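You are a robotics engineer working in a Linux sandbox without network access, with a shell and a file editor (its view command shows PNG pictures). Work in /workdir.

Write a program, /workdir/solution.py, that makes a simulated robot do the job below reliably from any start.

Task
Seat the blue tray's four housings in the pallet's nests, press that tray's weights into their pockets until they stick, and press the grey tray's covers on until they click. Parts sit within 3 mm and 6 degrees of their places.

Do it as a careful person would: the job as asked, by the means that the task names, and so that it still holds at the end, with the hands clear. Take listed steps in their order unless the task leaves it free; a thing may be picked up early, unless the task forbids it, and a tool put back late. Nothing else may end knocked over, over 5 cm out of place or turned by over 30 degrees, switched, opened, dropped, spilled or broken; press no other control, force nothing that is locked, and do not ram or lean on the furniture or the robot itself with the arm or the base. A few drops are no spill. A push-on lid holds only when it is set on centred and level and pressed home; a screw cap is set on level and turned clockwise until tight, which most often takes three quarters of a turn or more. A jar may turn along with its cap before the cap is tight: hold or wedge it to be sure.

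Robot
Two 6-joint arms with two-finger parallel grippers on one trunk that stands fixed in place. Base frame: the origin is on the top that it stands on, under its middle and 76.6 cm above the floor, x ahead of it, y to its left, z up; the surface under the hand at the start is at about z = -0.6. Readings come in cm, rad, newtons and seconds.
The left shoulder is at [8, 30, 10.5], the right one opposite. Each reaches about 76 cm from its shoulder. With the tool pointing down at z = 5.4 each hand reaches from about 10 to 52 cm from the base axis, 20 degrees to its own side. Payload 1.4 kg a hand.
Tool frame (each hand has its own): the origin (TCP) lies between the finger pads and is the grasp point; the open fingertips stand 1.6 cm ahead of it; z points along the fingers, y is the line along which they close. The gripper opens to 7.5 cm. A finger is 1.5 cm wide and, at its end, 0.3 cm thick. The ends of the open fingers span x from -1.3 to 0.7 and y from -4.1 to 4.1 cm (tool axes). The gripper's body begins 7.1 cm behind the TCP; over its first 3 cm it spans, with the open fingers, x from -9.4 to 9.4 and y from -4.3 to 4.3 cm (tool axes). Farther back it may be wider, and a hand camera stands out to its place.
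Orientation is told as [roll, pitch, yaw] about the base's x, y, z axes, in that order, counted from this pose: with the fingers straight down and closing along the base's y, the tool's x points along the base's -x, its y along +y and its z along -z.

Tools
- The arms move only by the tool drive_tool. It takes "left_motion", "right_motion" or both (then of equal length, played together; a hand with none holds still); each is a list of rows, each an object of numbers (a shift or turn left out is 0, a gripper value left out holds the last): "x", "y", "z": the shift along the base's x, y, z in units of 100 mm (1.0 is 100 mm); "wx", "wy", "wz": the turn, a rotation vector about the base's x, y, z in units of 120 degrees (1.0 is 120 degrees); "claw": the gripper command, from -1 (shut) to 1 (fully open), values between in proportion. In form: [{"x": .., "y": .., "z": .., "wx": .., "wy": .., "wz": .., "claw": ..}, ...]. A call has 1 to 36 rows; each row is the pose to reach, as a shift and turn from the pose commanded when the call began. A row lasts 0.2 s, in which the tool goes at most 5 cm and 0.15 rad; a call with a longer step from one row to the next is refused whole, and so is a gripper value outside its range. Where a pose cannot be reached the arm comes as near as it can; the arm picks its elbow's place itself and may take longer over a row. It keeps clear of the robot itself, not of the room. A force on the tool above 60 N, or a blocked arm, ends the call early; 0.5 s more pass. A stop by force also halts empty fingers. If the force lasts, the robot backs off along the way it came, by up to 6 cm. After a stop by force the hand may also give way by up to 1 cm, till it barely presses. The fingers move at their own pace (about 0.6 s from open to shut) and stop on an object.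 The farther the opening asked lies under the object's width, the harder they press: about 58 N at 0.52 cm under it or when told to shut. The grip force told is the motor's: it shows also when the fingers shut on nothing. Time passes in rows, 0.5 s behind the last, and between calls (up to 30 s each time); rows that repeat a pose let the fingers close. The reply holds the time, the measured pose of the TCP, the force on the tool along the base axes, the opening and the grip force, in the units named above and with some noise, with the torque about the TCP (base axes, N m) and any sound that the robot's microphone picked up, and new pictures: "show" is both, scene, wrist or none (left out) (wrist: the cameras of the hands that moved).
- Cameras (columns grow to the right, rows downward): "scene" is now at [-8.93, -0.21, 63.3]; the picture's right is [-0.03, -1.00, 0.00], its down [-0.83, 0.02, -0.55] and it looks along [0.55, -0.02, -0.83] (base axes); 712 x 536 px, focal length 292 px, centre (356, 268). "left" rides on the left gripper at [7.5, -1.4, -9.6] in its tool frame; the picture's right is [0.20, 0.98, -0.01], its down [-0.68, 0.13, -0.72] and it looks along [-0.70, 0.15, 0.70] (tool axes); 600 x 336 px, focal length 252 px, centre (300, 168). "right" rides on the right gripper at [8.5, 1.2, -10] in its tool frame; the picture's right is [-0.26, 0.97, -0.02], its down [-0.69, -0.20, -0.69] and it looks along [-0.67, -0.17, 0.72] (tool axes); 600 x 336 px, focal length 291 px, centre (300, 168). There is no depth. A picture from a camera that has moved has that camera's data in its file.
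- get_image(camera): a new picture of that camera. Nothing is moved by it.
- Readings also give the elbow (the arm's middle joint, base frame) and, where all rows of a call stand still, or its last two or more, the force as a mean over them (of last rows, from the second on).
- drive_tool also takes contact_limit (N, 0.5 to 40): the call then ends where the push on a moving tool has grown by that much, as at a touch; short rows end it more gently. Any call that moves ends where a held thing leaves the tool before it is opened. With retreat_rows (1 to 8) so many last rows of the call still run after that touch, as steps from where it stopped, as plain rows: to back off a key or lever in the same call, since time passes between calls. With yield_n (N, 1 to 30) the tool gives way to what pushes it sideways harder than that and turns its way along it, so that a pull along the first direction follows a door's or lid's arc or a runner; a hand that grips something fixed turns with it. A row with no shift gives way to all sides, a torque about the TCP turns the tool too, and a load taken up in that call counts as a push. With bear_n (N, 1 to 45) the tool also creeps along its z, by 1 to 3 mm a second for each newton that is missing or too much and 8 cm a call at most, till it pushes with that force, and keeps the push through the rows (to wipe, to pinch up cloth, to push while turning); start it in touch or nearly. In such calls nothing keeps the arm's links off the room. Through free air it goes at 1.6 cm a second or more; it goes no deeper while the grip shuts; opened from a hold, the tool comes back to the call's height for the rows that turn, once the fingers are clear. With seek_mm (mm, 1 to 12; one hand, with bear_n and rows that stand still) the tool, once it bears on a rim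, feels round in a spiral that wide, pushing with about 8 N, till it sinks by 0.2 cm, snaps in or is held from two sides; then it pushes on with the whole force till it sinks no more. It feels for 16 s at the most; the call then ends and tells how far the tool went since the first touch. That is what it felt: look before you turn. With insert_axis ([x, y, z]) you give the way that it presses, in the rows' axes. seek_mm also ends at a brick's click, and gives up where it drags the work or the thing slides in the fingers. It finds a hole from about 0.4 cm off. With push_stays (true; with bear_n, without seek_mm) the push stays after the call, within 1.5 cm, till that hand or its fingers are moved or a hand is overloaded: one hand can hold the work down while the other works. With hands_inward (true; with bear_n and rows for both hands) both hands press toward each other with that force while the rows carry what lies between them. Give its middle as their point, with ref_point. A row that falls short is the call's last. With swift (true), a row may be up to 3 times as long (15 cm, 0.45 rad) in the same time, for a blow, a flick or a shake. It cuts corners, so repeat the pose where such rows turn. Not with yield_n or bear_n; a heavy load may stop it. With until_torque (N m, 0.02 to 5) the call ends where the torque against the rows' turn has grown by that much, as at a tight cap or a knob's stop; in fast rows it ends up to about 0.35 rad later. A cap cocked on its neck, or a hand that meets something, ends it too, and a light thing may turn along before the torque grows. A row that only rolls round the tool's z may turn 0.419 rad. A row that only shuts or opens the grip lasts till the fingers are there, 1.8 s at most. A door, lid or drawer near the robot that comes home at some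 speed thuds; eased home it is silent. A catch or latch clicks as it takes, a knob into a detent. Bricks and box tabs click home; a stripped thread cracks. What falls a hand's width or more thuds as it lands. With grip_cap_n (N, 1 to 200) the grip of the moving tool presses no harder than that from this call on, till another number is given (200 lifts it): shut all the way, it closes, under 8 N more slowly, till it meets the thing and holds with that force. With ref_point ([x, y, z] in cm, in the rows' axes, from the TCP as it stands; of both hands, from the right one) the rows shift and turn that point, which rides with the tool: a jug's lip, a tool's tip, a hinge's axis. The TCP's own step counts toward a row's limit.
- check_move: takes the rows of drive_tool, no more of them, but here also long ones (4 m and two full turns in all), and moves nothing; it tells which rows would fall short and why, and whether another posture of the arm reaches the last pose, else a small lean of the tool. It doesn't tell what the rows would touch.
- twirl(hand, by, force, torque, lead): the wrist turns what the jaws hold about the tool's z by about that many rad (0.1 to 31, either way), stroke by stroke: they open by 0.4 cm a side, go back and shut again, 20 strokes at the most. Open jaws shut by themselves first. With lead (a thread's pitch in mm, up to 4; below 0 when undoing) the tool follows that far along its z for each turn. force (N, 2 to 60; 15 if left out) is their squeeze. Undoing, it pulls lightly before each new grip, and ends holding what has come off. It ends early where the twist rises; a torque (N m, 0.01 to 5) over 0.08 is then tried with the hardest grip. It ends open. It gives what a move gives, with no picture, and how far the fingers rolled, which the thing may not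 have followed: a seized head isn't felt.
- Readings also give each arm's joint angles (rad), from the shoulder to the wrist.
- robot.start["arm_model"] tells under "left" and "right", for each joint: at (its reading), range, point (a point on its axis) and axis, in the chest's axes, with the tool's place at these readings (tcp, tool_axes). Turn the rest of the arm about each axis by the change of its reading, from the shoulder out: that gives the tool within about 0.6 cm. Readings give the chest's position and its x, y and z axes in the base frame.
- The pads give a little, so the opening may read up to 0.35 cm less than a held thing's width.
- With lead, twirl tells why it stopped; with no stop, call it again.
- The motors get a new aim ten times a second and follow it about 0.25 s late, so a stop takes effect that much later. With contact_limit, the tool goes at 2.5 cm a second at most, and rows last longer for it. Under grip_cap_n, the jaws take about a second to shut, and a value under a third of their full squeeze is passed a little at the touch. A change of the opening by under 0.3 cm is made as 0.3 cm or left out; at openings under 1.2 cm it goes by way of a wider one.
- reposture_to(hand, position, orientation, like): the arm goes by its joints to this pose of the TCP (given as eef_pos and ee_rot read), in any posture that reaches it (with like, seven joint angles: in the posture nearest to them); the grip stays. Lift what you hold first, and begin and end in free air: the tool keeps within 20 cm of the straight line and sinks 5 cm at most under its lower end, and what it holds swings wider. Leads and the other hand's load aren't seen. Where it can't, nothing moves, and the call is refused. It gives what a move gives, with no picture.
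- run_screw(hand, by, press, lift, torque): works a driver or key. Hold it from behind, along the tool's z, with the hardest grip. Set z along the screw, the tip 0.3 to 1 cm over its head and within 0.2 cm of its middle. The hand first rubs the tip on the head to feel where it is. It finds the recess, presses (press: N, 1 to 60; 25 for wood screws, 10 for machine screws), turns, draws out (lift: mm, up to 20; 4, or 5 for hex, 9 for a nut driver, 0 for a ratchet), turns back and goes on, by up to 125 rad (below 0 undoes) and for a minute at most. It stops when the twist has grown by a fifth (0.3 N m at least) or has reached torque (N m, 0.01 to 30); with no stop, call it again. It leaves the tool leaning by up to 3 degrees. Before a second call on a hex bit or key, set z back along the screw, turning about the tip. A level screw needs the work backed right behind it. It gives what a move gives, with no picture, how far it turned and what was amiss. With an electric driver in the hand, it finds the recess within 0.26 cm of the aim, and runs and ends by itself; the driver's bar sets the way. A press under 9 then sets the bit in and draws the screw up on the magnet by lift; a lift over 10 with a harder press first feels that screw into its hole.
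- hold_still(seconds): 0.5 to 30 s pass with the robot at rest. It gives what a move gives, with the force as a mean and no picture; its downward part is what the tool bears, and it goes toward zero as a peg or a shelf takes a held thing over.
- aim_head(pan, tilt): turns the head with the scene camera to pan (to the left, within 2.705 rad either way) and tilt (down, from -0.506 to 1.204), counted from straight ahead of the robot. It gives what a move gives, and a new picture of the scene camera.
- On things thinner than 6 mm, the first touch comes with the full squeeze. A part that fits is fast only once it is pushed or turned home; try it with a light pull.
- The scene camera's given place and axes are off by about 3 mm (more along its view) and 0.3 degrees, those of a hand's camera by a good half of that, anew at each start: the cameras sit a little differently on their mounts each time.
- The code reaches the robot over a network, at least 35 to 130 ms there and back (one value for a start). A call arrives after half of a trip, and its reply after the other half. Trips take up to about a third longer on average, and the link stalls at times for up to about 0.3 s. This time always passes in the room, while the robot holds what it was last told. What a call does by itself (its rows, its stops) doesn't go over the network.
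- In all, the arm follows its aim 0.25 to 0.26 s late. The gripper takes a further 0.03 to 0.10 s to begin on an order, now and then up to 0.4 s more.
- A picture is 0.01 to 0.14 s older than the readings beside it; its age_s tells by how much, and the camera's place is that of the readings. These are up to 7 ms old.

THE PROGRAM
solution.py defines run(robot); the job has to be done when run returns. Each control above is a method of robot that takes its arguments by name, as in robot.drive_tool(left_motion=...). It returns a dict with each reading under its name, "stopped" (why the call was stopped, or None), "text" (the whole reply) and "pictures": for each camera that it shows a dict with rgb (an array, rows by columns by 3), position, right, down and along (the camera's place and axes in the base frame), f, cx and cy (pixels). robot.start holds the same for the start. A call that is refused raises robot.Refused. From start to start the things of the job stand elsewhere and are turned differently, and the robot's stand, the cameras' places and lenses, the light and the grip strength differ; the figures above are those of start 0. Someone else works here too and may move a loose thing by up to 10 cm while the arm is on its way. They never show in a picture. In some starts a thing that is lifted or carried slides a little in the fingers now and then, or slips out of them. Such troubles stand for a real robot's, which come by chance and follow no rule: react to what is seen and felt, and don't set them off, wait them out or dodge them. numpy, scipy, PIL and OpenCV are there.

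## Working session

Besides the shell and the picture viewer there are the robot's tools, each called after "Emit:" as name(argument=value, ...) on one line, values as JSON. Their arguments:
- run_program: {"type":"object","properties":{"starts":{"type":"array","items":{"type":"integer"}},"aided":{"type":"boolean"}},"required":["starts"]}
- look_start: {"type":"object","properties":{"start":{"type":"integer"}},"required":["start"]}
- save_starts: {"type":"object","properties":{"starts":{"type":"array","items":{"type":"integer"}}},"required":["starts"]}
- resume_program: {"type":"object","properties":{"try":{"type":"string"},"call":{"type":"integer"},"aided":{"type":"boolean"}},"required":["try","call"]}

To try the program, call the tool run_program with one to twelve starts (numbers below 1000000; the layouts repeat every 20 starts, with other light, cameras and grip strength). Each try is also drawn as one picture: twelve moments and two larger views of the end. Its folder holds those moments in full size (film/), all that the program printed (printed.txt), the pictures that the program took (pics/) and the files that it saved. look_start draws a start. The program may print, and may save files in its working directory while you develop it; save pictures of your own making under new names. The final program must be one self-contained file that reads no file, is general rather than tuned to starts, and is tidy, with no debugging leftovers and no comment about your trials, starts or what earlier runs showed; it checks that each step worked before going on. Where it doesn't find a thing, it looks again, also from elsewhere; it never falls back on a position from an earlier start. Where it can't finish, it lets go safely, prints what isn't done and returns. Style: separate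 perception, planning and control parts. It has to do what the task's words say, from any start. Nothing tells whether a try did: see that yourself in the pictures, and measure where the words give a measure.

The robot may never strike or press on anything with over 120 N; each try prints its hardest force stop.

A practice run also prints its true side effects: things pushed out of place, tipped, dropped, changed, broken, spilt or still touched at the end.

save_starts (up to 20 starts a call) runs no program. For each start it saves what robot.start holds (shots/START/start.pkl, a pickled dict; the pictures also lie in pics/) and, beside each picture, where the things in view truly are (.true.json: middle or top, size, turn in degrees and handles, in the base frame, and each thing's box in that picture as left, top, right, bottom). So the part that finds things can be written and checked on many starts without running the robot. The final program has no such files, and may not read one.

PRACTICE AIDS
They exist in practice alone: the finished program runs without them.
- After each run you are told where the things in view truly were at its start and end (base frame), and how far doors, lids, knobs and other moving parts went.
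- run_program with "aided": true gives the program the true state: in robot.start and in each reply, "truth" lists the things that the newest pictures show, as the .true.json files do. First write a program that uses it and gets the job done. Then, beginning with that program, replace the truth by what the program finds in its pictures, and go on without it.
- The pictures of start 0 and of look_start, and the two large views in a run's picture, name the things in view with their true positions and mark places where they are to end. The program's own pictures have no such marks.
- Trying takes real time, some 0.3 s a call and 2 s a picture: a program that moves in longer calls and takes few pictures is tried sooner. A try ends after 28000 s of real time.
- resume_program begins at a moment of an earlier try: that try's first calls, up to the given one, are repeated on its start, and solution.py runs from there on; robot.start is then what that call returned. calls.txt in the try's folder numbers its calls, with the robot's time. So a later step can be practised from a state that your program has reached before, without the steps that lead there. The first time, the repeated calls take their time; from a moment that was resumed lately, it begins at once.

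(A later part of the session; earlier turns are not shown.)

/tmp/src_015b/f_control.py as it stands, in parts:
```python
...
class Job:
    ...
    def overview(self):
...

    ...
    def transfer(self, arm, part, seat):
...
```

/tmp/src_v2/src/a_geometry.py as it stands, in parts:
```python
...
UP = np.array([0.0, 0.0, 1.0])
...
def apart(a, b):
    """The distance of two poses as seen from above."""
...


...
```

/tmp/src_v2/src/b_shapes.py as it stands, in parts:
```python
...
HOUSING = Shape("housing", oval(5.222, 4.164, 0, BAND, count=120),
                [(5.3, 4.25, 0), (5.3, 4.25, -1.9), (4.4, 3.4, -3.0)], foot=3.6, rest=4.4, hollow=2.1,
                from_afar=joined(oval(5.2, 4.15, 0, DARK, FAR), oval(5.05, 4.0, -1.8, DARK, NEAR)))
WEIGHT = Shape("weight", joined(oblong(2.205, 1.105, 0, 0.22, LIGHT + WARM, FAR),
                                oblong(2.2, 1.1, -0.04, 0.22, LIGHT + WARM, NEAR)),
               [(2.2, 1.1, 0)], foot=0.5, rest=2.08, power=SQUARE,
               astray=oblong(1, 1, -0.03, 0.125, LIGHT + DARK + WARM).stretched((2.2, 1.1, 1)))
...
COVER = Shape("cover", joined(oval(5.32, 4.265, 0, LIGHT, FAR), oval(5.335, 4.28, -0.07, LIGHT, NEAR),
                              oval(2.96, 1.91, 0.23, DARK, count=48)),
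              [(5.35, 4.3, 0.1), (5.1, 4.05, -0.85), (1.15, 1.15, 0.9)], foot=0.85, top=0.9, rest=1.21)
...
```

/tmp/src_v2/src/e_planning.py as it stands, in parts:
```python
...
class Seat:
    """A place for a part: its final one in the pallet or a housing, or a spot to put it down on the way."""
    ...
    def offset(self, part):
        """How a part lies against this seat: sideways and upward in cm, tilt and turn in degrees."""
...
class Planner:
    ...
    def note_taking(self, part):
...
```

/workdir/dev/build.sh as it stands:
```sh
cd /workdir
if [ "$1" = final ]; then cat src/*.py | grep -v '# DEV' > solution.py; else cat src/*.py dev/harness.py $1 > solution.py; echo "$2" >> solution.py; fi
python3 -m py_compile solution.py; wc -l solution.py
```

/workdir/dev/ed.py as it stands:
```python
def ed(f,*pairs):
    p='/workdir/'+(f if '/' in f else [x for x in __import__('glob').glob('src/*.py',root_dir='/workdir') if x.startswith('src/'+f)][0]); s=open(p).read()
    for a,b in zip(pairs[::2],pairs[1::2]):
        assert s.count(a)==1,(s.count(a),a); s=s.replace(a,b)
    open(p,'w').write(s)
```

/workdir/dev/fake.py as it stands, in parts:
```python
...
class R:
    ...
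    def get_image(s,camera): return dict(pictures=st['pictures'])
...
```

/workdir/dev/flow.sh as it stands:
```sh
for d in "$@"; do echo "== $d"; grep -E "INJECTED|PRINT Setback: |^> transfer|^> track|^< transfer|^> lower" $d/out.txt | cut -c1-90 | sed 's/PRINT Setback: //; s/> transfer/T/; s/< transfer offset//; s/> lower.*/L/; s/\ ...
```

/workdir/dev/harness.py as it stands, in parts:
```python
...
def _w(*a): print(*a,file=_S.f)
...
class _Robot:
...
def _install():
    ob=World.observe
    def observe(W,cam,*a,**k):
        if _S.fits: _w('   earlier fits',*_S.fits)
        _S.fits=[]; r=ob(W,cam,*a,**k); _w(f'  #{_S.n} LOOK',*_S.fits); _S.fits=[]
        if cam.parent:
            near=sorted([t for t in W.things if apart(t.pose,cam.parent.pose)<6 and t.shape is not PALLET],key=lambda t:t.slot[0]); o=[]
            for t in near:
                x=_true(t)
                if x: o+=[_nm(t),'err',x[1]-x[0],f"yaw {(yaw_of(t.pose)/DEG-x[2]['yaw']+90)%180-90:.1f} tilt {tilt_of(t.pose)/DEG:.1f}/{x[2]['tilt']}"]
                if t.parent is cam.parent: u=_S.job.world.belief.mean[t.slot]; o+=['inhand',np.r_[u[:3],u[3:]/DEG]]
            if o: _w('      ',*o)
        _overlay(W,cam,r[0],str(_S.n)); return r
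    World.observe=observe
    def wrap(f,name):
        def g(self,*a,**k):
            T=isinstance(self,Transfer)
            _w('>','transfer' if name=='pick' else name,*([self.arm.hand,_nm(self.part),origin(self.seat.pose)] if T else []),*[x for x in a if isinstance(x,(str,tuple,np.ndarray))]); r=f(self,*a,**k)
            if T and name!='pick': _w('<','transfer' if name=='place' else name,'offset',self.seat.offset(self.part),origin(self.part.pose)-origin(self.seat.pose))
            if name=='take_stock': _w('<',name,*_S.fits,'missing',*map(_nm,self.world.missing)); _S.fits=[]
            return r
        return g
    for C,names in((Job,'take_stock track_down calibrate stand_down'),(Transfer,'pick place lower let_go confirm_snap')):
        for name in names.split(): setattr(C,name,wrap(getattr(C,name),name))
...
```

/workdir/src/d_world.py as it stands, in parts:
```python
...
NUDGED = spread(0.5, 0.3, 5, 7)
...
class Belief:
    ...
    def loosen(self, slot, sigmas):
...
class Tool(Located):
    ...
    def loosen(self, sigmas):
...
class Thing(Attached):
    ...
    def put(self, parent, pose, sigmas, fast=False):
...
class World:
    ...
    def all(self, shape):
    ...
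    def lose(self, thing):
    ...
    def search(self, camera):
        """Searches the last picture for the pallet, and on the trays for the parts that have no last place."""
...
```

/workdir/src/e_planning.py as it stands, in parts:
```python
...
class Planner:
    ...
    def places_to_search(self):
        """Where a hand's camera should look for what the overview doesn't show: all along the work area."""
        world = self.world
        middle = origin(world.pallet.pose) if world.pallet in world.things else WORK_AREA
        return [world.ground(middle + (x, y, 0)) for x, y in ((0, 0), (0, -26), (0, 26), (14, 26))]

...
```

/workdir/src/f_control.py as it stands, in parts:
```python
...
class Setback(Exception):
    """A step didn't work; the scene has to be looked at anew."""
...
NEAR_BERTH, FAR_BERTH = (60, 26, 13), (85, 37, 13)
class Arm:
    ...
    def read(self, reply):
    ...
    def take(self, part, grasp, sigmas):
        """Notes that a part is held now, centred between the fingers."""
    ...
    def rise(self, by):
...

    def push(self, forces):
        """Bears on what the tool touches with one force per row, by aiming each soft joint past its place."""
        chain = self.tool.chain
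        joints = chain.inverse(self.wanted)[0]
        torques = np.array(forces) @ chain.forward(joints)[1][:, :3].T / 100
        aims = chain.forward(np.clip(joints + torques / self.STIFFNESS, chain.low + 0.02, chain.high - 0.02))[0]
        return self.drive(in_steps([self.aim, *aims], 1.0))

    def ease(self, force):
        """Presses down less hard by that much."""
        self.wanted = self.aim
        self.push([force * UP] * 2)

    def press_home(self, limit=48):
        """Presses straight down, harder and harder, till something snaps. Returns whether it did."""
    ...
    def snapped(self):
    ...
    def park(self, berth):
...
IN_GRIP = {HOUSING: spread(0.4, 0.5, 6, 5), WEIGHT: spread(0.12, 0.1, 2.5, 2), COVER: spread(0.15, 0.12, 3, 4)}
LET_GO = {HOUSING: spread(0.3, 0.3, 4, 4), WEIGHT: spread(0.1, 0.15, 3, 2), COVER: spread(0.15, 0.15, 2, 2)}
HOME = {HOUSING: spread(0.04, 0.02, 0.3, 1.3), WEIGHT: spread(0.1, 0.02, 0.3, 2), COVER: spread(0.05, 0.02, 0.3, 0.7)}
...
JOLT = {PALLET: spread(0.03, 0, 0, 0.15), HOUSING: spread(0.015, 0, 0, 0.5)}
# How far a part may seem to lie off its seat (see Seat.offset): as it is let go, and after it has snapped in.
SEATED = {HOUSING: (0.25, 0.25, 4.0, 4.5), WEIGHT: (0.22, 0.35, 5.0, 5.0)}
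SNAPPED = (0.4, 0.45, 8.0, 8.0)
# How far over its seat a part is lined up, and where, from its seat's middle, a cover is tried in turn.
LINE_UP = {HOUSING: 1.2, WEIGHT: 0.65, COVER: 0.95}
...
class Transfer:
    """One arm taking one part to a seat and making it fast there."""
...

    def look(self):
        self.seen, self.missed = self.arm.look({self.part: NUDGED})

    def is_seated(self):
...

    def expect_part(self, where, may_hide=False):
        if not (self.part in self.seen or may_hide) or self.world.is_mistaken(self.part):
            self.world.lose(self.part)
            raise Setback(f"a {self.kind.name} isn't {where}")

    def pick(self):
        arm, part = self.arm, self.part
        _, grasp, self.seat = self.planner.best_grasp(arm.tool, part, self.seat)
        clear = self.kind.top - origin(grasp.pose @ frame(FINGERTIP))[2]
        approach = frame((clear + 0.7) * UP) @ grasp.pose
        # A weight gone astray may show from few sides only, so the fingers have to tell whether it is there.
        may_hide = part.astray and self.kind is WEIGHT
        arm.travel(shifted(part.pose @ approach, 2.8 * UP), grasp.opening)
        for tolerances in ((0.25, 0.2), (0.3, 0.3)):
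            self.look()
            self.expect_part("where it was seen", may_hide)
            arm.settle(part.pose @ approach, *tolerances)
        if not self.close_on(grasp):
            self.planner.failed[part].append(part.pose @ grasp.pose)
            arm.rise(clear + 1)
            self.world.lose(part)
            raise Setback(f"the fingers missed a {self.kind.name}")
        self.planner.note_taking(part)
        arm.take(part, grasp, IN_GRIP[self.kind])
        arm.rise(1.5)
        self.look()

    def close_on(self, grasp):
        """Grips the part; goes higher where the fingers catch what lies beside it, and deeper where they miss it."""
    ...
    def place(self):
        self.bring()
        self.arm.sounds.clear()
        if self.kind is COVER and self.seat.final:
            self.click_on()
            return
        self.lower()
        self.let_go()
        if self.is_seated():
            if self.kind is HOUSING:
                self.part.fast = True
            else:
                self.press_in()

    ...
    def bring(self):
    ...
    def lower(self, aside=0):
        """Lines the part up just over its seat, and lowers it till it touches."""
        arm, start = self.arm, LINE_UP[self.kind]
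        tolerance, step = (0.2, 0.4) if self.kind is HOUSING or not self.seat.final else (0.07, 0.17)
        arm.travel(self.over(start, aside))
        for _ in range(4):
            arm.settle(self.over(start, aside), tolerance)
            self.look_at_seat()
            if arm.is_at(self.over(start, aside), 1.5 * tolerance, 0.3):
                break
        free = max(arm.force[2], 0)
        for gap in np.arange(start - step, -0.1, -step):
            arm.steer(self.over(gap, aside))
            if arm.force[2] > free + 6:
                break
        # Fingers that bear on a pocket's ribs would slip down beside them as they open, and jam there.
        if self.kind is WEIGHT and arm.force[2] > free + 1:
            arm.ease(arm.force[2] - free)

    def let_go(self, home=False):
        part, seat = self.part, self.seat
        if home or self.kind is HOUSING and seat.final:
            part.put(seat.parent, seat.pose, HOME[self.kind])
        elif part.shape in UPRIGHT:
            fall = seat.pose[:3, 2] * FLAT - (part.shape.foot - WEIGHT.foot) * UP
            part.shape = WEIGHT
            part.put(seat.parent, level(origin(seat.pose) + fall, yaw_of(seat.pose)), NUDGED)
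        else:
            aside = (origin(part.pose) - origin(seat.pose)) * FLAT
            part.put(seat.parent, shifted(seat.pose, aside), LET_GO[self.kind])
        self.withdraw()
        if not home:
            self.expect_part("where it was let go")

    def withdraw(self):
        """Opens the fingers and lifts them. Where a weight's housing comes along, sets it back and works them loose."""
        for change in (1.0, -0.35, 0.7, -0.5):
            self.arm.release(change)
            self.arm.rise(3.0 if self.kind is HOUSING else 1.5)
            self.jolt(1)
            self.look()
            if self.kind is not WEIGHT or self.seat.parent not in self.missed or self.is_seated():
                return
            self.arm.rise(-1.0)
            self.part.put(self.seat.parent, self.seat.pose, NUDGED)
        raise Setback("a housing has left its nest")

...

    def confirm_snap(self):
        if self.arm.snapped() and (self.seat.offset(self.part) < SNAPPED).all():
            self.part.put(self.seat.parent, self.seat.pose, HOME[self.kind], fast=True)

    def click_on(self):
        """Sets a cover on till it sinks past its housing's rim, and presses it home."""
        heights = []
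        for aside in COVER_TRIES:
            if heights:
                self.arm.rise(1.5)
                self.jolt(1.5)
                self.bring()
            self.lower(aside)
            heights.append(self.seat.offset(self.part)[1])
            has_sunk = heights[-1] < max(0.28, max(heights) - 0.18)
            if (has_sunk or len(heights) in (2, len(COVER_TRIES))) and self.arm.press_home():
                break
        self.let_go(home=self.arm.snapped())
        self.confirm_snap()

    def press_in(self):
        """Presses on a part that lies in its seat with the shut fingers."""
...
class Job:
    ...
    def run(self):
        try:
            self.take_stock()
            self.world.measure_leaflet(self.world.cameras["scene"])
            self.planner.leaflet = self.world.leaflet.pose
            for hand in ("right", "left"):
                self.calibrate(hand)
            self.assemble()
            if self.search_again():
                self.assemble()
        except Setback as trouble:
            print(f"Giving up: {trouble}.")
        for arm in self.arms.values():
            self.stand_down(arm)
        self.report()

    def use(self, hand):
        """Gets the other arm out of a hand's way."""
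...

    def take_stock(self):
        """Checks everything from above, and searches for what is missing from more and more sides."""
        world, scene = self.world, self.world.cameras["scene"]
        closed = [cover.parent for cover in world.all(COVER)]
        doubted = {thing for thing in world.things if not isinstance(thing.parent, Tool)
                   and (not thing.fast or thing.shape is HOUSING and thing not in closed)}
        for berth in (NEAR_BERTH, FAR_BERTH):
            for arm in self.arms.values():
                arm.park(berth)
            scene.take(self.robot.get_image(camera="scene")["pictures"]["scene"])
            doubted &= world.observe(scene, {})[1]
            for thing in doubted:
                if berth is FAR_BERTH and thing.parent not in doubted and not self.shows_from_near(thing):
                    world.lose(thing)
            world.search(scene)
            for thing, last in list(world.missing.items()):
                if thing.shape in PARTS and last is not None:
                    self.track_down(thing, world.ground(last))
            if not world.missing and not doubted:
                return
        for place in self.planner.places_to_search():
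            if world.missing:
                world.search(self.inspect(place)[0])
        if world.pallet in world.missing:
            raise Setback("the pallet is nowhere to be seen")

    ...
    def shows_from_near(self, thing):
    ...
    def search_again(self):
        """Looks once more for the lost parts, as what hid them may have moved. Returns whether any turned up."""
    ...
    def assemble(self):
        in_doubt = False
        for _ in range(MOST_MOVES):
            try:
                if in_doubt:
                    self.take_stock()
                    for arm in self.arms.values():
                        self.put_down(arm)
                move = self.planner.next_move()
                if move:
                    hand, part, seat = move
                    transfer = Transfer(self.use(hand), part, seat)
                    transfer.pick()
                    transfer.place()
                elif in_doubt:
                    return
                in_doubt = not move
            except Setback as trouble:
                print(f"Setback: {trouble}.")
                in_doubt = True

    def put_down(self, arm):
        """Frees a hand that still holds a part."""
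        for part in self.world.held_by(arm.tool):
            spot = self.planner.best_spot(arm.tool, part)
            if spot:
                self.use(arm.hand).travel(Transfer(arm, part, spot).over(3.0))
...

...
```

```bash
cd /workdir; python3 - <<'E'
exec(open('dev/ed.py').read())
ed('f','''    def ease(self, force):
        """Presses down less hard by that much."""
        self.wanted = self.aim
        self.push([force * UP] * 2)

''','',
'''    def push(self, forces):''','''    def ease(self):
        """Stops bearing on what the tool touches."""
        self.rise(0)

    def push(self, forces):''',
'''        if self.kind is WEIGHT and arm.force[2] > free + 1:
            arm.ease(arm.force[2] - free)
''','''        if self.kind is WEIGHT and arm.force[2] > free + 2:
            arm.ease()
''',
'''# How far a part may seem to lie off its seat (see Seat.offset): as it is let go, and after it has snapped in.
''','''# How far a part that has been let go may seem to lie off its seat (see Seat.offset).
''',
'''SNAPPED = (0.4, 0.45, 8.0, 8.0)
''','''# How far the fingers open and rise to leave a part.
LEAVING = {HOUSING: (1.0, 3.0), WEIGHT: (1.0, 1.5), COVER: (2.0, 2.5)}
''',
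'''        self.seen, self.missed = self.arm.look({self.part: NUDGED})
''','''        self.seen, self.missed = self.arm.look({} if self.part.fast else {self.part: NUDGED})
''',
'''    def look(self):
        self.seen''','''    def carry_out(self):
        self.arm.sounds.clear()
        self.pick()
        if not self.part.fast:
            self.place()
        if self.part.fast and self.part in self.missed:
            raise Setback(f"a {self.kind.name} doesn't show where it snapped in")

    def look(self):
        self.seen''',
'''        if not self.close_on(grasp):
            self.planner.failed[part].append(part.pose @ grasp.pose)
            arm.rise(clear + 1)
            self.world.lose(part)
            raise Setback(f"the fingers missed a {self.kind.name}")
        self.planner.note_taking(part)
        arm.take(part, grasp, IN_GRIP[self.kind])
        arm.rise(1.5)
        self.look()
''','''        gripped = self.close_on(grasp)
        if self.has_snapped_in():
            self.let_go()
        elif gripped:
            self.planner.note_taking(part)
            arm.take(part, grasp, IN_GRIP[self.kind])
            arm.rise(1.5)
            self.look()
        else:
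            self.planner.failed[part].append(part.pose @ grasp.pose)
            arm.rise(clear + 1)
            self.world.lose(part)
            raise Setback(f"the fingers missed a {self.kind.name}")
''',
'''    def expect_part(self''','''    def has_snapped_in(self):
        return self.seat.final and self.arm.snapped() and apart(self.part.pose, self.seat.pose) < 1

    def expect_part(self''',
'''        self.bring()
        self.arm.sounds.clear()
''','''        self.bring()
''',
'''        if self.is_seated():
            if self.kind''','''        if self.is_seated() and not self.part.fast:
            if self.kind''',
'''    def let_go(self, home=False):
        part, seat = self.part, self.seat
        if home or self.kind is HOUSING and seat.final:
            part.put(seat.parent, seat.pose, HOME[self.kind])
''','''    def let_go(self):
        part, seat, home = self.part, self.seat, self.has_snapped_in()
        if home or self.kind is HOUSING and seat.final:
            part.put(seat.parent, seat.pose, HOME[self.kind], fast=home)
''',
'''        for change in (1.0, -0.35, 0.7, -0.5):
            self.arm.release(change)
            self.arm.rise(3.0 if self.kind is HOUSING else 1.5)
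''','''        wider, higher = LEAVING[self.kind]
        for change in (wider, -0.35, 0.7, -0.5):
            self.arm.release(change)
            self.arm.rise(higher)
''',
'''            self.arm.rise(-1.0)
            self.part.put(self.seat.parent, self.seat.pose, NUDGED)
''','''            self.arm.rise(0.5 - higher)
            self.part.put(self.seat.parent, self.seat.pose, LET_GO[WEIGHT], self.part.fast)
''',
'''    def confirm_snap(self):
        if self.arm.snapped() and (self.seat.offset(self.part) < SNAPPED).all():
            self.part.put(self.seat.parent, self.seat.pose, HOME[self.kind], fast=True)

''','',
'''        self.let_go(home=self.arm.snapped())
        self.confirm_snap()
''','''        self.let_go()
''',
'''        arm.press_home()
        arm.rise(3)
        self.part.loosen(LET_GO[self.kind])
        self.look()
        self.confirm_snap()
''','''        if arm.press_home():
            self.part.put(self.seat.parent, self.seat.pose, HOME[self.kind], fast=True)
        else:
            self.part.loosen(LET_GO[self.kind])
        arm.rise(3)
        self.look()
''',
'''                    transfer = Transfer(self.use(hand), part, seat)
                    transfer.pick()
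                    transfer.place()
''','''                    Transfer(self.use(hand), part, seat).carry_out()
''',
'''            if self.search_again():
                self.assemble()
''','''            if self.search_again():
                self.assemble()
            self.check_closed_housings()
''',
'''        world, scene = self.world, self.world.cameras["scene"]
        closed =''','''        world = self.world
        closed =''',
'''            for arm in self.arms.values():
                arm.park(berth)
            scene.take(self.robot.get_image(camera="scene")["pictures"]["scene"])
            doubted &= world.observe(scene, {})[1]
''','''            doubted &= self.overview(berth)
''',
'''            world.search(scene)
''','''            world.search(world.cameras["scene"])
''',
'''    def take_stock(self):''','''    def overview(self, berth):
        """Looks at everything from above, with the arms out of the way. Returns the things missed."""
        for arm in self.arms.values():
            arm.park(berth)
        scene = self.world.cameras["scene"]
        scene.take(self.robot.get_image(camera="scene")["pictures"]["scene"])
        return self.world.observe(scene, {})[1]

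    def take_stock(self):''',
'''    def put_down(self, arm):''','''    def check_closed_housings(self):
        """A closed housing counts as seated only if its cover shows over its nest."""
        for thing in self.overview(NEAR_BERTH):
            if thing.shape is COVER and thing.fast and not self.shows_from_near(thing):
                thing.parent.fast = False

    def put_down(self, arm):''')
ed('dev/harness.py',"let_go confirm_snap","let_go")
E
cat > dev/inject4.py <<'E'

# ---- lets weights go under load and by too little, so that the fingers pinch the pocket
def _inject4():
    release=Arm.release; S={}
    def ease2(arm):
        _w('INJECTED jam'); S['jam']=1; arm.wanted=arm.aim; arm.push([-JAM[0]*UP]*2)
    def release2(arm,by=1.0): release(arm,JAM[1] if S.pop('jam',0) else by)
    Arm.ease,Arm.release=ease2,release2
_inject4()
E
sh dev/build.sh; export OMP_NUM_THREADS=1; timeout 500 python3 dev/fake.py 2 | tail -3; grep -ho "heard: .*" runs/03*/out.txt | sort | uniq -c; grep -h "heard: .*snap" runs/0[23]*/out.txt | awk '{print $3}' | sort | uniq -c
```

```text
1966 solution.py
All housings are seated, with their weights stuck and their covers clicked on.
real 29 cpu 29
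time 358.5500000000004 calls 294 0
    227 heard: snap
      1 heard: thud
    136 click_on.press_home.push
      4 g.lower.steer
     73 hard.press_home.push
      2 lower.steer.slippery
      7 place.press_in.steer
     60 press_home.push.slippery
    132 press_in.press_home.push
```

```bash
cd /workdir; sed -n '/^class Transfer/,/^class Job/p' src/f_control.py; tail -3 solution.py
```

```text
class Transfer:
    """One arm taking one part to a seat and making it fast there."""

    def __init__(self, arm, part, seat):
        self.arm, self.part, self.seat, self.kind = arm, part, seat, part.kind
        self.world, self.planner = arm.world, arm.planner
        self.seen = self.missed = frozenset()       # in the last picture

    def carry_out(self):
        self.arm.sounds.clear()
        self.pick()
        if not self.part.fast:
            self.place()
        if self.part.fast and self.part in self.missed:
            raise Setback(f"a {self.kind.name} doesn't show where it snapped in")

    def look(self):
        self.seen, self.missed = self.arm.look({} if self.part.fast else {self.part: NUDGED})

    def is_seated(self):
        return self.seat.final and self.part in self.seen and (self.seat.offset(self.part) < SEATED[self.kind]).all()

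    def has_snapped_in(self):
        return self.seat.final and self.arm.snapped() and apart(self.part.pose, self.seat.pose) < 1

    def expect_part(self, where, may_hide=False):
        if not (self.part in self.seen or may_hide) or self.world.is_mistaken(self.part):
            self.world.lose(self.part)
            raise Setback(f"a {self.kind.name} isn't {where}")

    def pick(self):
        arm, part = self.arm, self.part
        _, grasp, self.seat = self.planner.best_grasp(arm.tool, part, self.seat)
        clear = self.kind.top - origin(grasp.pose @ frame(FINGERTIP))[2]
        approach = frame((clear + 0.7) * UP) @ grasp.pose
        # A weight gone astray may show from few sides only, so the fingers have to tell whether it is there.
        may_hide = part.astray and self.kind is WEIGHT
        arm.travel(shifted(part.pose @ approach, 2.8 * UP), grasp.opening)
        for tolerances in ((0.25, 0.2), (0.3, 0.3)):
            self.look()
            self.expect_part("where it was seen", may_hide)
            arm.settle(part.pose @ approach, *tolerances)
        gripped = self.close_on(grasp)
        if self.has_snapped_in():
            self.let_go()
        elif gripped:
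            self.planner.note_taking(part)
            arm.take(part, grasp, IN_GRIP[self.kind])
            arm.rise(1.5)
            self.look()
        else:
            self.planner.failed[part].append(part.pose @ grasp.pose)
            arm.rise(clear + 1)
            self.world.lose(part)
            raise Setback(f"the fingers missed a {self.kind.name}")

    def close_on(self, grasp):
        """Grips the part; goes higher where the fingers catch what lies beside it, and deeper where they miss it."""
        arm, housings = self.arm, self.world.all(HOUSING)
        in_pocket = self.kind is WEIGHT and any(apart(self.part.pose, housing.pose) < 1.5 for housing in housings)
        lift = 0.14 if in_pocket else 0.0
        for _ in range(3):
            arm.settle(shifted(self.part.pose @ grasp.pose, lift * UP), 0.2, 0.15 if self.kind is HOUSING else 0.06)
            arm.grip(0)
            excess = arm.tool.opening - grasp.width
            if abs(excess) < 0.16:
                return True
            arm.grip(grasp.opening)
            lift += 0.13 * np.sign(excess)
        return False

    def place(self):
        self.bring()
        if self.kind is COVER and self.seat.final:
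            self.click_on()
            return
        self.lower()
        self.let_go()
        if self.is_seated() and not self.part.fast:
            if self.kind is HOUSING:
                self.part.fast = True
            else:
                self.press_in()

    def over(self, gap, aside=0):
        """The tool pose that holds the part that far over its seat."""
        return shifted(self.seat.pose, gap * UP + aside) @ inv(self.part.pose) @ self.arm.tool.pose

    def look_at_seat(self):
        self.look()
        if self.part in self.missed and self.kind is not WEIGHT:
            raise Setback(f"a {self.kind.name} has shifted in the fingers")
        votes = [thing in self.seen for thing in self.seen | self.missed if thing.rides_on(self.world.pallet)]
        if self.seat.final and self.seat.parent not in self.seen and 2 * sum(votes) < len(votes):
            raise Setback(f"the seat for a {self.kind.name} isn't where it was")

    def bring(self):
        goal = self.over(3.5)
        self.arm.travel(self.planner.outlook(self.arm.camera, goal, self.seat.parent) if self.seat.final else goal)
        self.part.loosen(IN_GRIP[self.kind] / 3)
        self.look_at_seat()

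    def lower(self, aside=0):
        """Lines the part up just over its seat, and lowers it till it touches."""
        arm, start = self.arm, LINE_UP[self.kind]
        tolerance, step = (0.2, 0.4) if self.kind is HOUSING or not self.seat.final else (0.07, 0.17)
        arm.travel(self.over(start, aside))
        for _ in range(4):
            arm.settle(self.over(start, aside), tolerance)
            self.look_at_seat()
            if arm.is_at(self.over(start, aside), 1.5 * tolerance, 0.3):
                break
        free = max(arm.force[2], 0)
        for gap in np.arange(start - step, -0.1, -step):
            arm.steer(self.over(gap, aside))
            if arm.force[2] > free + 6:
                break
        # Fingers that bear on a pocket's ribs would slip down beside them as they open, and jam there.
        if self.kind is WEIGHT and arm.force[2] > free + 2:
            arm.ease()

    def let_go(self):
        part, seat, home = self.part, self.seat, self.has_snapped_in()
        if home or self.kind is HOUSING and seat.final:
            part.put(seat.parent, seat.pose, HOME[self.kind], fast=home)
        elif part.shape in UPRIGHT:
            fall = seat.pose[:3, 2] * FLAT - (part.shape.foot - WEIGHT.foot) * UP
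            part.shape = WEIGHT
            part.put(seat.parent, level(origin(seat.pose) + fall, yaw_of(seat.pose)), NUDGED)
        else:
            aside = (origin(part.pose) - origin(seat.pose)) * FLAT
            part.put(seat.parent, shifted(seat.pose, aside), LET_GO[self.kind])
        self.withdraw()
        if not home:
            self.expect_part("where it was let go")

    def withdraw(self):
        """Opens the fingers and lifts them. Where a weight's housing comes along, sets it back and works them loose."""
        wider, higher = LEAVING[self.kind]
        for change in (wider, -0.35, 0.7, -0.5):
            self.arm.release(change)
            self.arm.rise(higher)
            self.jolt(1)
            self.look()
            if self.kind is not WEIGHT or self.seat.parent not in self.missed or self.is_seated():
                return
            self.arm.rise(0.5 - higher)
            self.part.put(self.seat.parent, self.seat.pose, LET_GO[WEIGHT], self.part.fast)
        raise Setback("a housing has left its nest")

    def jolt(self, times):
        """Notes that the things under the seat may have shifted."""
        for thing in self.world.things:
            if self.seat.final and self.seat.parent.rides_on(thing):
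                thing.loosen(times * JOLT[thing.shape])

    def click_on(self):
        """Sets a cover on till it sinks past its housing's rim, and presses it home."""
        heights = []
        for aside in COVER_TRIES:
            if heights:
                self.arm.rise(1.5)
                self.jolt(1.5)
                self.bring()
            self.lower(aside)
            heights.append(self.seat.offset(self.part)[1])
            has_sunk = heights[-1] < max(0.28, max(heights) - 0.18)
            if (has_sunk or len(heights) in (2, len(COVER_TRIES))) and self.arm.press_home():
                break
        self.let_go()

    def press_in(self):
        """Presses on a part that lies in its seat with the shut fingers."""
        arm = self.arm
        goal = self.seat.pose @ self.planner.best_press(arm.tool, self.seat.pose, self.part)
        arm.steer(shifted(goal, 1.0 * UP), 0)
        arm.settle(shifted(goal, 0.5 * UP), 0.15)
        arm.steer(goal)
        if arm.press_home():
            self.part.put(self.seat.parent, self.seat.pose, HOME[self.kind], fast=True)
        else:
            self.part.loosen(LET_GO[self.kind])
        arm.rise(3)
        self.look()


class Job:
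        print('real',round(_time.time()-t0),'cpu',round(_time.process_time()-c0))
        if _S.save: _pk.dump(_S.log,open('log.pkl','wb'))
```

```bash
cd /workdir; python3 - <<'E'
exec(open('dev/ed.py').read())
ed('f','''            has_sunk = heights[-1] < max(0.28, max(heights) - 0.18)
''','''            has_sunk = self.arm.snapped() or heights[-1] < max(0.28, max(heights) - 0.18)
''')
E
sh dev/build.sh
```

```text
1966 solution.py
```

Emit:
run_program(starts=[650017,3319,24695,25,27,30], aided=true)

```text
start 650017: the program ran to its end; ended at 548 s after 428 calls; force stops 0; side effects: none; picture: runs/039_start650017/film.png
truly, at the start (base frame, cm): nest pallet middle [32.7, 1.1, 0.4], turned -89.0 degrees; speaker housing middle [24.6, 21.3, 1.7], turned 28.0 degrees; speaker housing middle [25.0, 31.4, 1.7], turned -162.0 degrees; speaker housing middle [39.3, 21.3, 1.7], turned 116.0 degrees; speaker housing middle [37.2, 33.3, 1.7], turned -163.0 degrees; ballast weight middle [48.0, 19.2, 1.0], turned -4.0 degrees; housing cover middle [36.8, -17.7, 0.4], turned -92.0 degrees; ballast weight middle [47.5, 24.6, 1.0], turned 7.0 degrees; housing cover middle [38.3, -28.8, 0.4], turned -168.0 degrees; ballast weight middle [47.4, 29.5, 1.0], turned 13.0 degrees; housing cover middle [22.0, -16.4, 0.5], turned 177.0 degrees; ballast weight middle [48.0, 34.3, 1.0], turned -166.0 degrees; housing cover middle [23.8, -30.3, 0.4], turned -8.0 degrees; housing tray middle [34.8, 26.8, 0.1], turned 90.0 degrees; work board middle [40.5, 36.9, -0.7], turned -89.0 degrees; cover tray middle [30.8, -24.1, -0.4], turned -82.0 degrees
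truly, at the end (base frame, cm): nest pallet middle [32.7, 1.1, 0.4], turned -89.0 degrees; speaker housing middle [39.1, -3.9, 2.1], turned 1.0 degrees; speaker housing middle [26.3, 6.2, 2.1], turned -180.0 degrees; speaker housing middle [26.6, -4.3, 2.1], turned -179.0 degrees; speaker housing middle [38.7, 6.5, 2.1], turned -177.0 degrees; ballast weight middle [39.1, -3.9, 2.2], turned 0.0 degrees; housing cover middle [38.5, 6.5, 4.3], turned -177.0 degrees; housing cover middle [38.9, -3.9, 4.3], turned -178.0 degrees; housing cover middle [26.1, 6.2, 4.3], turned -179.0 degrees; ballast weight middle [38.7, 6.5, 2.2], turned -179.0 degrees; housing cover middle [26.8, -4.2, 4.3], turned 1.0 degrees; steel weight middle [26.4, -53.9, 0.7], turned -63.0 degrees; steel weight middle [26.5, -50.5, 0.4], turned 2.0 degrees; steel weight middle [26.5, -47.1, 0.7], turned 44.0 degrees; steel weight middle [27.7, -48.0, 1.1], turned 31.0 degrees; steel weight middle [30.3, -50.8, 1.1], turned -166.0 degrees
All housings are seated, with their weights stuck and their covers clicked on.
real 843 cpu 68

start 3319: the program ran to its end; ended at 614 s after 449 calls; force stops 0; side effects: none; picture: runs/039_start3319/film.png
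truly, at the start (base frame, cm): nest pallet middle [31.4, -10.0, 0.7], turned -88.0 degrees; speaker housing middle [30.2, 11.4, 2.0], turned 152.0 degrees; speaker housing middle [29.7, 22.2, 2.0], turned 42.0 degrees; speaker housing middle [41.9, 11.0, 2.0], turned 49.0 degrees; speaker housing middle [42.5, 21.9, 2.0], turned 26.0 degrees; ballast weight middle [51.4, 6.5, 1.3], turned 154.0 degrees; housing cover middle [35.3, -29.3, 0.7], turned 53.0 degrees; ballast weight middle [51.8, 12.5, 1.3], turned 170.0 degrees; housing cover middle [37.5, -41.1, 0.7], turned 25.0 degrees; ballast weight middle [52.1, 17.0, 1.3], turned -15.0 degrees; housing cover middle [23.7, -28.7, 0.7], turned 95.0 degrees; ballast weight middle [52.8, 22.0, 1.3], turned 168.0 degrees; housing cover middle [23.9, -40.0, 0.7], turned -17.0 degrees; mobile phone middle [43.3, 32.2, 0.3], turned -94.0 degrees; work board middle [45.2, 25.6, -0.4], turned -95.0 degrees; cover tray middle [29.8, -34.7, -0.1], turned -94.0 degrees
truly, at the end (base frame, cm): nest pallet middle [25.3, -10.1, 0.7], turned -89.0 degrees; speaker housing middle [31.5, -15.2, 2.4], turned -180.0 degrees; speaker housing middle [19.0, -5.0, 2.4], turned 0.0 degrees; speaker housing middle [19.2, -15.4, 2.4], turned 2.0 degrees; speaker housing middle [31.4, -4.7, 2.4], turned 1.0 degrees; housing cover middle [31.2, -4.7, 4.6], turned -179.0 degrees; ballast weight middle [31.5, -15.2, 2.5], turned -179.0 degrees; housing cover middle [31.7, -15.2, 4.6], turned 2.0 degrees; housing cover middle [18.8, -5.0, 4.6], turned -179.0 degrees; ballast weight middle [31.4, -4.7, 2.5], turned -179.0 degrees; housing cover middle [19.4, -15.4, 4.6], turned 2.0 degrees; steel weight middle [22.6, -56.5, 1.0], turned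 38.0 degrees; steel weight middle [23.7, -57.5, 1.3], turned 26.0 degrees; steel weight middle [22.3, -59.8, 0.7], turned -4.0 degrees; steel weight middle [27.5, -57.5, 1.4], turned 34.0 degrees; steel weight middle [26.9, -59.7, 2.0], turned -66.0 degrees
All housings are seated, with their weights stuck and their covers clicked on.
real 966 cpu 70

start 24695: the program ran to its end; ended at 509 s after 368 calls; force stops 0; side effects: none; picture: runs/039_start24695/film.png
truly, at the start (base frame, cm): nest pallet middle [33.9, 5.6, 0.7], turned -86.0 degrees; speaker housing middle [26.4, 27.2, 2.0], turned 5.0 degrees; speaker housing middle [23.6, 38.9, 2.0], turned -148.0 degrees; speaker housing middle [39.1, 27.7, 2.0], turned 178.0 degrees; speaker housing middle [36.8, 38.5, 2.0], turned 64.0 degrees; ballast weight middle [49.1, 27.3, 1.2], turned -178.0 degrees; housing cover middle [41.5, -12.9, 0.7], turned 34.0 degrees; ballast weight middle [48.5, 33.0, 1.2], turned 2.0 degrees; housing cover middle [42.8, -24.1, 0.7], turned -173.0 degrees; ballast weight middle [47.9, 38.0, 1.2], turned 9.0 degrees; housing cover middle [28.8, -12.7, 0.7], turned -150.0 degrees; ballast weight middle [47.0, 42.9, 1.2], turned 176.0 degrees; housing cover middle [31.0, -24.4, 0.7], turned 110.0 degrees; housing tray middle [35.8, 33.3, 0.4], turned 98.0 degrees; steel weight middle [40.2, -37.4, 1.0], turned 1.0 degrees; steel weight middle [40.0, -40.6, 0.7], turned -48.0 degrees
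truly, at the end (base frame, cm): nest pallet middle [33.9, 5.6, 0.7], turned -86.0 degrees; speaker housing middle [28.0, 0.0, 2.4], turned 4.0 degrees; speaker housing middle [27.3, 10.5, 2.4], turned -176.0 degrees; speaker housing middle [40.4, 1.0, 2.4], turned -176.0 degrees; speaker housing middle [39.7, 11.2, 2.4], turned 4.0 degrees; ballast weight middle [40.4, 1.0, 2.4], turned -177.0 degrees; housing cover middle [27.1, 10.4, 4.5], turned -176.0 degrees; housing cover middle [40.6, 1.0, 4.5], turned 5.0 degrees; housing cover middle [39.9, 11.2, 4.5], turned 5.0 degrees; housing cover middle [27.8, -0.1, 4.5], turned -176.0 degrees; steel weight middle [32.7, -47.9, 0.9], turned -58.0 degrees; steel weight middle [32.4, -44.4, 0.7], turned 7.0 degrees; steel weight middle [34.9, -52.4, 0.7], turned 20.0 degrees; steel weight middle [35.8, -54.9, 1.5], turned -39.0 degrees; steel weight middle [36.6, -52.3, 1.8], turned 91.0 degrees; steel weight middle [32.2, -41.1, 0.9], turned 49.0 degrees
truly, parts that move: kitchen scale tare button slides from 0 (shut) to 2 (open) mm: -0 at the start, -0 to -0 on the way, -0 at the end
All housings are seated, with their weights stuck and their covers clicked on.
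real 729 cpu 60

start 25: the program ran to its end; ended at 552 s after 412 calls; force stops 0; side effects: none; picture: runs/039_start25/film.png
truly, at the start (base frame, cm): nest pallet middle [34.6, 1.7, 1.0], turned -86.0 degrees; speaker housing middle [29.9, 22.9, 2.3], turned -4.0 degrees; speaker housing middle [31.5, 34.1, 2.3], turned 125.0 degrees; speaker housing middle [43.8, 24.1, 2.3], turned -7.0 degrees; speaker housing middle [42.4, 36.0, 2.3], turned 9.0 degrees; ballast weight middle [52.9, 20.9, 1.6], turned 23.0 degrees; housing cover middle [42.1, -17.2, 1.0], turned 34.0 degrees; ballast weight middle [53.0, 26.3, 1.6], turned -2.0 degrees; housing cover middle [41.5, -27.9, 1.0], turned -170.0 degrees; ballast weight middle [52.7, 30.7, 1.6], turned 12.0 degrees; housing cover middle [29.7, -16.4, 1.0], turned -45.0 degrees; ballast weight middle [52.7, 36.5, 1.6], turned -174.0 degrees; housing cover middle [27.7, -26.8, 1.0], turned 146.0 degrees; housing tray middle [40.0, 28.5, 0.7], turned 90.0 degrees; cover tray middle [34.2, -22.4, 0.2], turned -91.0 degrees; work board middle [44.6, 38.7, -0.1], turned -91.0 degrees
truly, at the end (base frame, cm): nest pallet middle [34.6, 1.7, 1.0], turned -86.0 degrees; speaker housing middle [28.7, -3.9, 2.7], turned 2.0 degrees; speaker housing middle [28.0, 6.6, 2.7], turned -176.0 degrees; speaker housing middle [41.1, -3.1, 2.7], turned 5.0 degrees; speaker housing middle [40.5, 7.3, 2.7], turned 4.0 degrees; housing cover middle [28.2, 6.6, 4.9], turned 2.0 degrees; ballast weight middle [41.1, -3.1, 2.8], turned 3.0 degrees; housing cover middle [41.3, -3.1, 4.9], turned 4.0 degrees; housing cover middle [40.3, 7.3, 4.9], turned -176.0 degrees; ballast weight middle [40.5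, 7.3, 2.8], turned -176.0 degrees; housing cover middle [28.5, -3.9, 4.9], turned -179.0 degrees; steel weight middle [27.4, -51.5, 1.3], turned -65.0 degrees; steel weight middle [27.6, -48.1, 1.0], turned 0.0 degrees; steel weight middle [29.1, -56.3, 1.0], turned 13.0 degrees; steel weight middle [28.9, -45.7, 1.7], turned 30.0 degrees; steel weight middle [27.8, -44.7, 1.3], turned 42.0 degrees
truly, parts that move: kitchen scale tare button slides from 0 (shut) to 2 (open) mm: -0 at the start, -0 to -0 on the way, -0 at the end
All housings are seated, with their weights stuck and their covers clicked on.
real 830 cpu 71

start 27: the program ran to its end; ended at 581 s after 392 calls; force stops 0; side effects: none; picture: runs/039_start27/film.png
truly, at the start (base frame, cm): nest pallet middle [34.1, 5.3, 0.9], turned -93.0 degrees; speaker housing middle [31.5, 24.8, 2.2], turned 1.0 degrees; speaker housing middle [29.9, 37.8, 2.2], turned -5.0 degrees; speaker housing middle [43.6, 24.2, 2.2], turned -51.0 degrees; speaker housing middle [44.3, 36.8, 2.2], turned -171.0 degrees; ballast weight middle [53.3, 21.2, 1.4], turned -7.0 degrees; housing cover middle [39.0, -14.8, 0.9], turned 43.0 degrees; ballast weight middle [53.2, 26.0, 1.4], turned 163.0 degrees; housing cover middle [37.6, -26.5, 0.9], turned 164.0 degrees; ballast weight middle [53.9, 31.2, 1.4], turned -167.0 degrees; housing cover middle [23.9, -10.9, 1.0], turned 109.0 degrees; ballast weight middle [54.6, 36.7, 1.4], turned 8.0 degrees; housing cover middle [24.0, -25.0, 0.9], turned 161.0 degrees; housing tray middle [40.6, 30.1, 0.6], turned 85.0 degrees; steel weight middle [31.7, -39.9, 1.2], turned -11.0 degrees; work board middle [46.6, 39.9, -0.2], turned -95.0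 degrees
truly, at the end (base frame, cm): nest pallet middle [34.1, 5.3, 0.9], turned -93.0 degrees; speaker housing middle [27.7, 0.3, 2.6], turned -3.0 degrees; speaker housing middle [28.1, 10.7, 2.6], turned -4.0 degrees; speaker housing middle [40.1, -0.2, 2.6], turned -3.0 degrees; speaker housing middle [40.5, 10.1, 2.6], turned 177.0 degrees; ballast weight middle [40.1, -0.2, 2.7], turned -5.0 degrees; housing cover middle [39.9, -0.2, 4.7], turned 177.0 degrees; housing cover middle [28.3, 10.7, 4.7], turned -3.0 degrees; housing cover middle [40.3, 10.1, 4.7], turned 177.0 degrees; housing cover middle [27.5, 0.3, 4.7], turned 176.0 degrees; steel weight middle [25.1, -53.8, 2.0], turned 79.0 degrees; steel weight middle [22.2, -48.7, 1.1], turned -70.0 degrees; steel weight middle [23.8, -56.2, 1.7], turned -51.0 degrees; steel weight middle [23.4, -53.6, 0.9], turned 8.0 degrees; steel weight middle [25.0, -54.1, 1.5], turned 129.0 degrees; steel weight middle [24.0, -57.2, 1.2], turned -157.0 degrees
truly, parts that move: kitchen scale tare button slides from 0 (shut) to 2 (open) mm: -0 at the start, -0 to -0 on the way, -0 at the end
All housings are seated, with their weights stuck and their covers clicked on.
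real 813 cpu 70

start 30: the program ran to its end; ended at 595 s after 413 calls; force stops 0; side effects: none; picture: runs/039_start30/film.png
truly, at the start (base frame, cm): nest pallet middle [34.0, -8.3, 0.7], turned -96.0 degrees; speaker housing middle [31.1, 13.0, 2.0], turned -29.0 degrees; speaker housing middle [33.2, 23.5, 2.0], turned 5.0 degrees; speaker housing middle [43.3, 11.1, 2.0], turned -147.0 degrees; speaker housing middle [46.4, 22.9, 2.0], turned 53.0 degrees; ballast weight middle [53.4, 8.5, 1.2], turned 179.0 degrees; housing cover middle [37.5, -26.7, 0.7], turned -47.0 degrees; ballast weight middle [53.6, 14.2, 1.2], turned 175.0 degrees; housing cover middle [38.8, -38.0, 0.7], turned 36.0 degrees; ballast weight middle [54.9, 18.9, 1.2], turned -38.0 degrees; housing cover middle [25.5, -25.4, 0.7], turned -52.0 degrees; ballast weight middle [55.3, 24.2, 1.2], turned 5.0 degrees; housing cover middle [23.9, -36.9, 0.7], turned 125.0 degrees; mobile phone middle [45.6, 34.0, 0.3], turned -95.0 degrees; work board middle [47.3, 27.3, -0.4], turned -96.0 degrees; cover tray middle [31.1, -31.8, -0.1], turned -97.0 degrees
truly, at the end (base frame, cm): nest pallet middle [34.0, -8.3, 0.7], turned -96.0 degrees; speaker housing middle [39.5, -14.1, 2.4], turned 175.0 degrees; speaker housing middle [28.4, -2.6, 2.4], turned -5.0 degrees; speaker housing middle [27.2, -12.8, 2.4], turned 174.0 degrees; speaker housing middle [40.6, -3.8, 2.4], turned -7.0 degrees; housing cover middle [39.7, -14.1, 4.5], turned -6.0 degrees; ballast weight middle [39.5, -14.1, 2.5], turned 173.0 degrees; housing cover middle [40.4, -3.8, 4.5], turned 174.0 degrees; ballast weight middle [40.6, -3.8, 2.5], turned -8.0 degrees; housing cover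 middle [28.6, -2.6, 4.5], turned -6.0 degrees; housing cover middle [27.0, -12.8, 4.5], turned 174.0 degrees; steel weight middle [22.8, -54.2, 1.0], turned 36.0 degrees; steel weight middle [23.8, -55.3, 1.3], turned 24.0 degrees; steel weight middle [22.3, -57.5, 0.7], turned -5.0 degrees; steel weight middle [27.0, -57.5, 2.0], turned -67.0 degrees; steel weight middle [26.0, -58.3, 1.3], turned -173.0 degrees
truly, parts that move: kitchen scale tare button slides from 0 (shut) to 2 (open) mm: -0 at the start, -0 to -0 on the way, -0 at the end
All housings are seated, with their weights stuck and their covers clicked on.
real 880 cpu 84
```

```bash
cd /workdir; python3 dev/wst.py 39 39; sh dev/flow.sh runs/039_start* | grep -v "^T [a-z]* H[0-9].*| L |  \[0.[01]\|| L |  ok$\|^$" | cut -c1-190
```

```text
26
low: side gap tilt turn | Ftouch Frel | unload xy z | release xy z | after: side up tilt turn
5 [ 0.01  0.15  0.17  0.08  4.    0.25  0.    0.    0.02 -0.15  0.02  0.02  0.09  0.07]
25 [ 0.03  0.27  0.27  0.19  6.    1.    0.02  0.03  0.06 -0.01  0.04  0.06  0.24  0.38]
50 [0.08 0.29 0.51 0.34 7.5  2.   0.03 0.07 0.14 0.01 0.06 0.08 0.43 0.53]
75 [ 0.1   0.34  0.67  0.6  10.    3.    0.06  0.09  0.24  0.03  0.07  0.11  0.62  1.  ]
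95 [ 0.2   0.46  0.77  0.77 12.5   4.    0.11  0.15  0.37  0.09  0.21  0.15  1.97  1.28]
100 [ 0.29  0.57  0.95  0.86 13.    5.    0.19  0.16  0.41  0.11  0.3   0.17  3.56  1.52]
bad 2
039_start650017 126 [ 0.29  0.29  0.67  0.08  0.    3.    0.    0.    0.04 -0.03  0.3   0.09  3.56  0.85]
039_start650017 161 [0.03 0.31 0.23 0.16 5.   3.   0.03 0.04 0.39 0.11 0.24 0.11 2.31 1.06]
== runs/039_start24695
T left W8 [2 | L |  [ 0.03 -0.    0.03  0.55] [ 0.03 -0.02 -0.  ]
T left W9 [4 | L |  [ 0.02 -0.    0.03  0.  ] [ 0.01 -0.01 -0.  ]
T left W6 [2 | L |  [ 0.13 -0.    0.02  0.32] [ 0.12 -0.01  0.  ]
T left W7 [4 | L |  [ 0.01 -0.    0.01  1.55] [-0.   -0.01 -0.  ]
T right C11  | L |  [ 0.03 -0.    0.13  0.23] [ 0.02 -0.02 -0.  ]
T left C13 [ | L |  [ 0.01 -0.01  0.05  0.19] [-0.01  0.   -0.01]
T right C10  | L |  [0.02 0.   0.03 0.09] [-0.01 -0.01  0.  ]
T right C12  | L |  [ 0.04 -0.    0.04  0.08] [ 0.04  0.02 -0.  ]
== runs/039_start25
T left H3 [2 | a housing slipped out of the fingers. | > track_down [31.45 17.26 -0.44]
T left H4 [2 | L |  [ 0.05 -0.01  0.09  1.07] [-0.04 -0.03 -0.01]
T left W7 [2 | L |  [0.05 0.   0.03 0.15] [ 0.05 -0.02  0.  ]
T left W8 [2 | L |  [ 0.04 -0.    0.02  1.39] [ 0.   -0.04 -0.  ]
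T left W9 [4 | L |  [0.02 0.   0.02 1.02] [ 0.02 -0.    0.  ]
T left W6 [4 | L |  [ 0.02 -0.    0.02  0.23] [ 0.01 -0.02 -0.  ]
T right C11  | L |  [ 0.03 -0.    0.05  0.36] [-0.01  0.02 -0.  ]
T right C12  | L |  [ 0.03 -0.    0.05  0.23] [-0.02 -0.02 -0.  ]
T right C13  | L |  [0.03 0.   0.07 0.2 ] [-0.02  0.02  0.  ]
T right C10  | L |  [ 0.02 -0.    0.04  0.46] [ 0.   -0.02 -0.  ]
== runs/039_start27
T left W6 [2 | L |  [0.02 0.   0.03 0.25] [0.02 0.   0.  ]
T left W9 [4 | L |  [0.02 0.   0.03 0.29] [ 0.02 -0.01  0.  ]
T left W8 [2 | L |  [ 0.03 -0.    0.04  1.36] [ 0.01 -0.03 -0.  ]
T left W7 [4 | L |  [ 0.02 -0.    0.04  0.47] [ 0.01 -0.01 -0.  ]
T right C12  | a cover isn't where it was seen. | > track_down [ 24.59 -25.32  -0.54]
T right C12  | L |  [ 0.05 -0.    0.06  0.2 ] [-0.01 -0.05 -0.  ]
T right C11  | L | L |  [ 0.02 -0.    0.05  0.33] [-0.    0.02 -0.  ]
T left C10 [ | L |  [0.03 0.   0.06 0.29] [-0.02 -0.02  0.  ]
T right C13  | L |  [ 0.03 -0.    0.04  0.26] [ 0.02  0.02 -0.  ]
== runs/039_start30
T left H4 [2 | L |  [ 0.02 -0.    0.09  0.87] [ 0.01  0.01 -0.  ]
T left W6 [  | a weight slipped out of the fingers. | > track_down [45.64  8.82 -0.77]
T left W6 [3 | L |  [ 0.09 -0.04  1.07  0.99] [ 0.    0.09 -0.04]
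T right W6 [ | L |  [ 0.03 -0.    0.02  0.53] [ 0.03  0.01 -0.  ]
T left W8 [  | L |  [ 0.02 -0.    0.01  0.69] [ 0.01 -0.01 -0.  ]
T left W9 [2 | L |  [ 0.02 -0.    0.02  0.72] [-0.01 -0.01 -0.  ]
T left W7 [4 | L |  [ 0.01 -0.    0.03  0.77] [ 0.   -0.01 -0.  ]
T right C12  | L |  [0.05 0.   0.02 0.16] [ 0.04 -0.03  0.  ]
T right C13  | L |  [0.02 0.   0.04 0.04] [0.01 0.02 0.  ]
T right C10  | L |  [0.02 0.   0.08 0.22] [0.02 0.   0.  ]
T right C11  | L |  [ 0.06 -0.    0.04  0.03] [-0.05 -0.03 -0.  ]
== runs/039_start3319
T left H4 [  | the seat for a housing isn't where it was.
T left H2 [3 | L |  [ 0.02 -0.    0.11  0.59] [-0.01  0.01 -0.  ]
T left W7 [1 | L |  [ 0.04 -0.    0.    0.7 ] [ 0.04 -0.02 -0.  ]
T left W6 [  | L |  [ 0.02 -0.    0.03  0.44] [ 0.02  0.   -0.  ]
T left W8 [3 | L |  [ 0.02 -0.    0.03  0.06] [ 0.   -0.02 -0.  ]
T left W9 [3 | L |  [ 0.1  -0.05  0.3   0.76] [-0.01 -0.1  -0.05]
T right W9 [ | L |  [0.09 0.   0.03 0.98] [ 0.09 -0.    0.  ]
T right C12  | L |  [0.01 0.   0.   0.08] [0.   0.01 0.  ]
T right C10  | L |  [0.03 0.01 0.11 0.14] [0.02 0.01 0.01]
T right C11  | L |  [ 0.03 -0.    0.01  0.15] [-0.03 -0.01 -0.  ]
T right C13  | L | L |  [0.02 0.   0.06 0.01] [ 0.02 -0.01  0.  ]
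== runs/039_start650017
T left W7 [2 | L |  [0.3  0.09 3.56 0.85] [ 0.2  -0.22  0.09]
T left W7 [2 | L |  [0.24 0.11 2.31 1.06] [ 0.05 -0.23  0.11]
T right W7 [ | L |  [ 0.04 -0.    0.03  0.4 ] [ 0.04  0.   -0.  ]
T left W6 [2 | L |  [ 0.03 -0.    0.01  0.63] [ 0.03 -0.01 -0.  ]
T left W9 [3 | L |  [ 0.02 -0.    0.07  0.7 ] [ 0.02 -0.01 -0.  ]
T left W8 [3 | L |  [ 0.02 -0.    0.01  1.69] [-0.   -0.02 -0.  ]
T right C11  | L | L |  [ 0.07 -0.01  0.07  0.02] [-0.04 -0.05 -0.01]
T right C13  | L |  [ 0.02 -0.    0.08  0.06] [-0.02  0.01 -0.  ]
T right C12  | L |  [0.03 0.   0.06 0.07] [ 0.02 -0.01  0.  ]
T right C10  | L |  [ 0.02 -0.    0.06  0.28] [-0.02  0.   -0.  ]
```

```bash
cd /workdir; sh dev/build.sh dev/inject4.py "JAM=(2,0.55)"
```

```text
1975 solution.py
```

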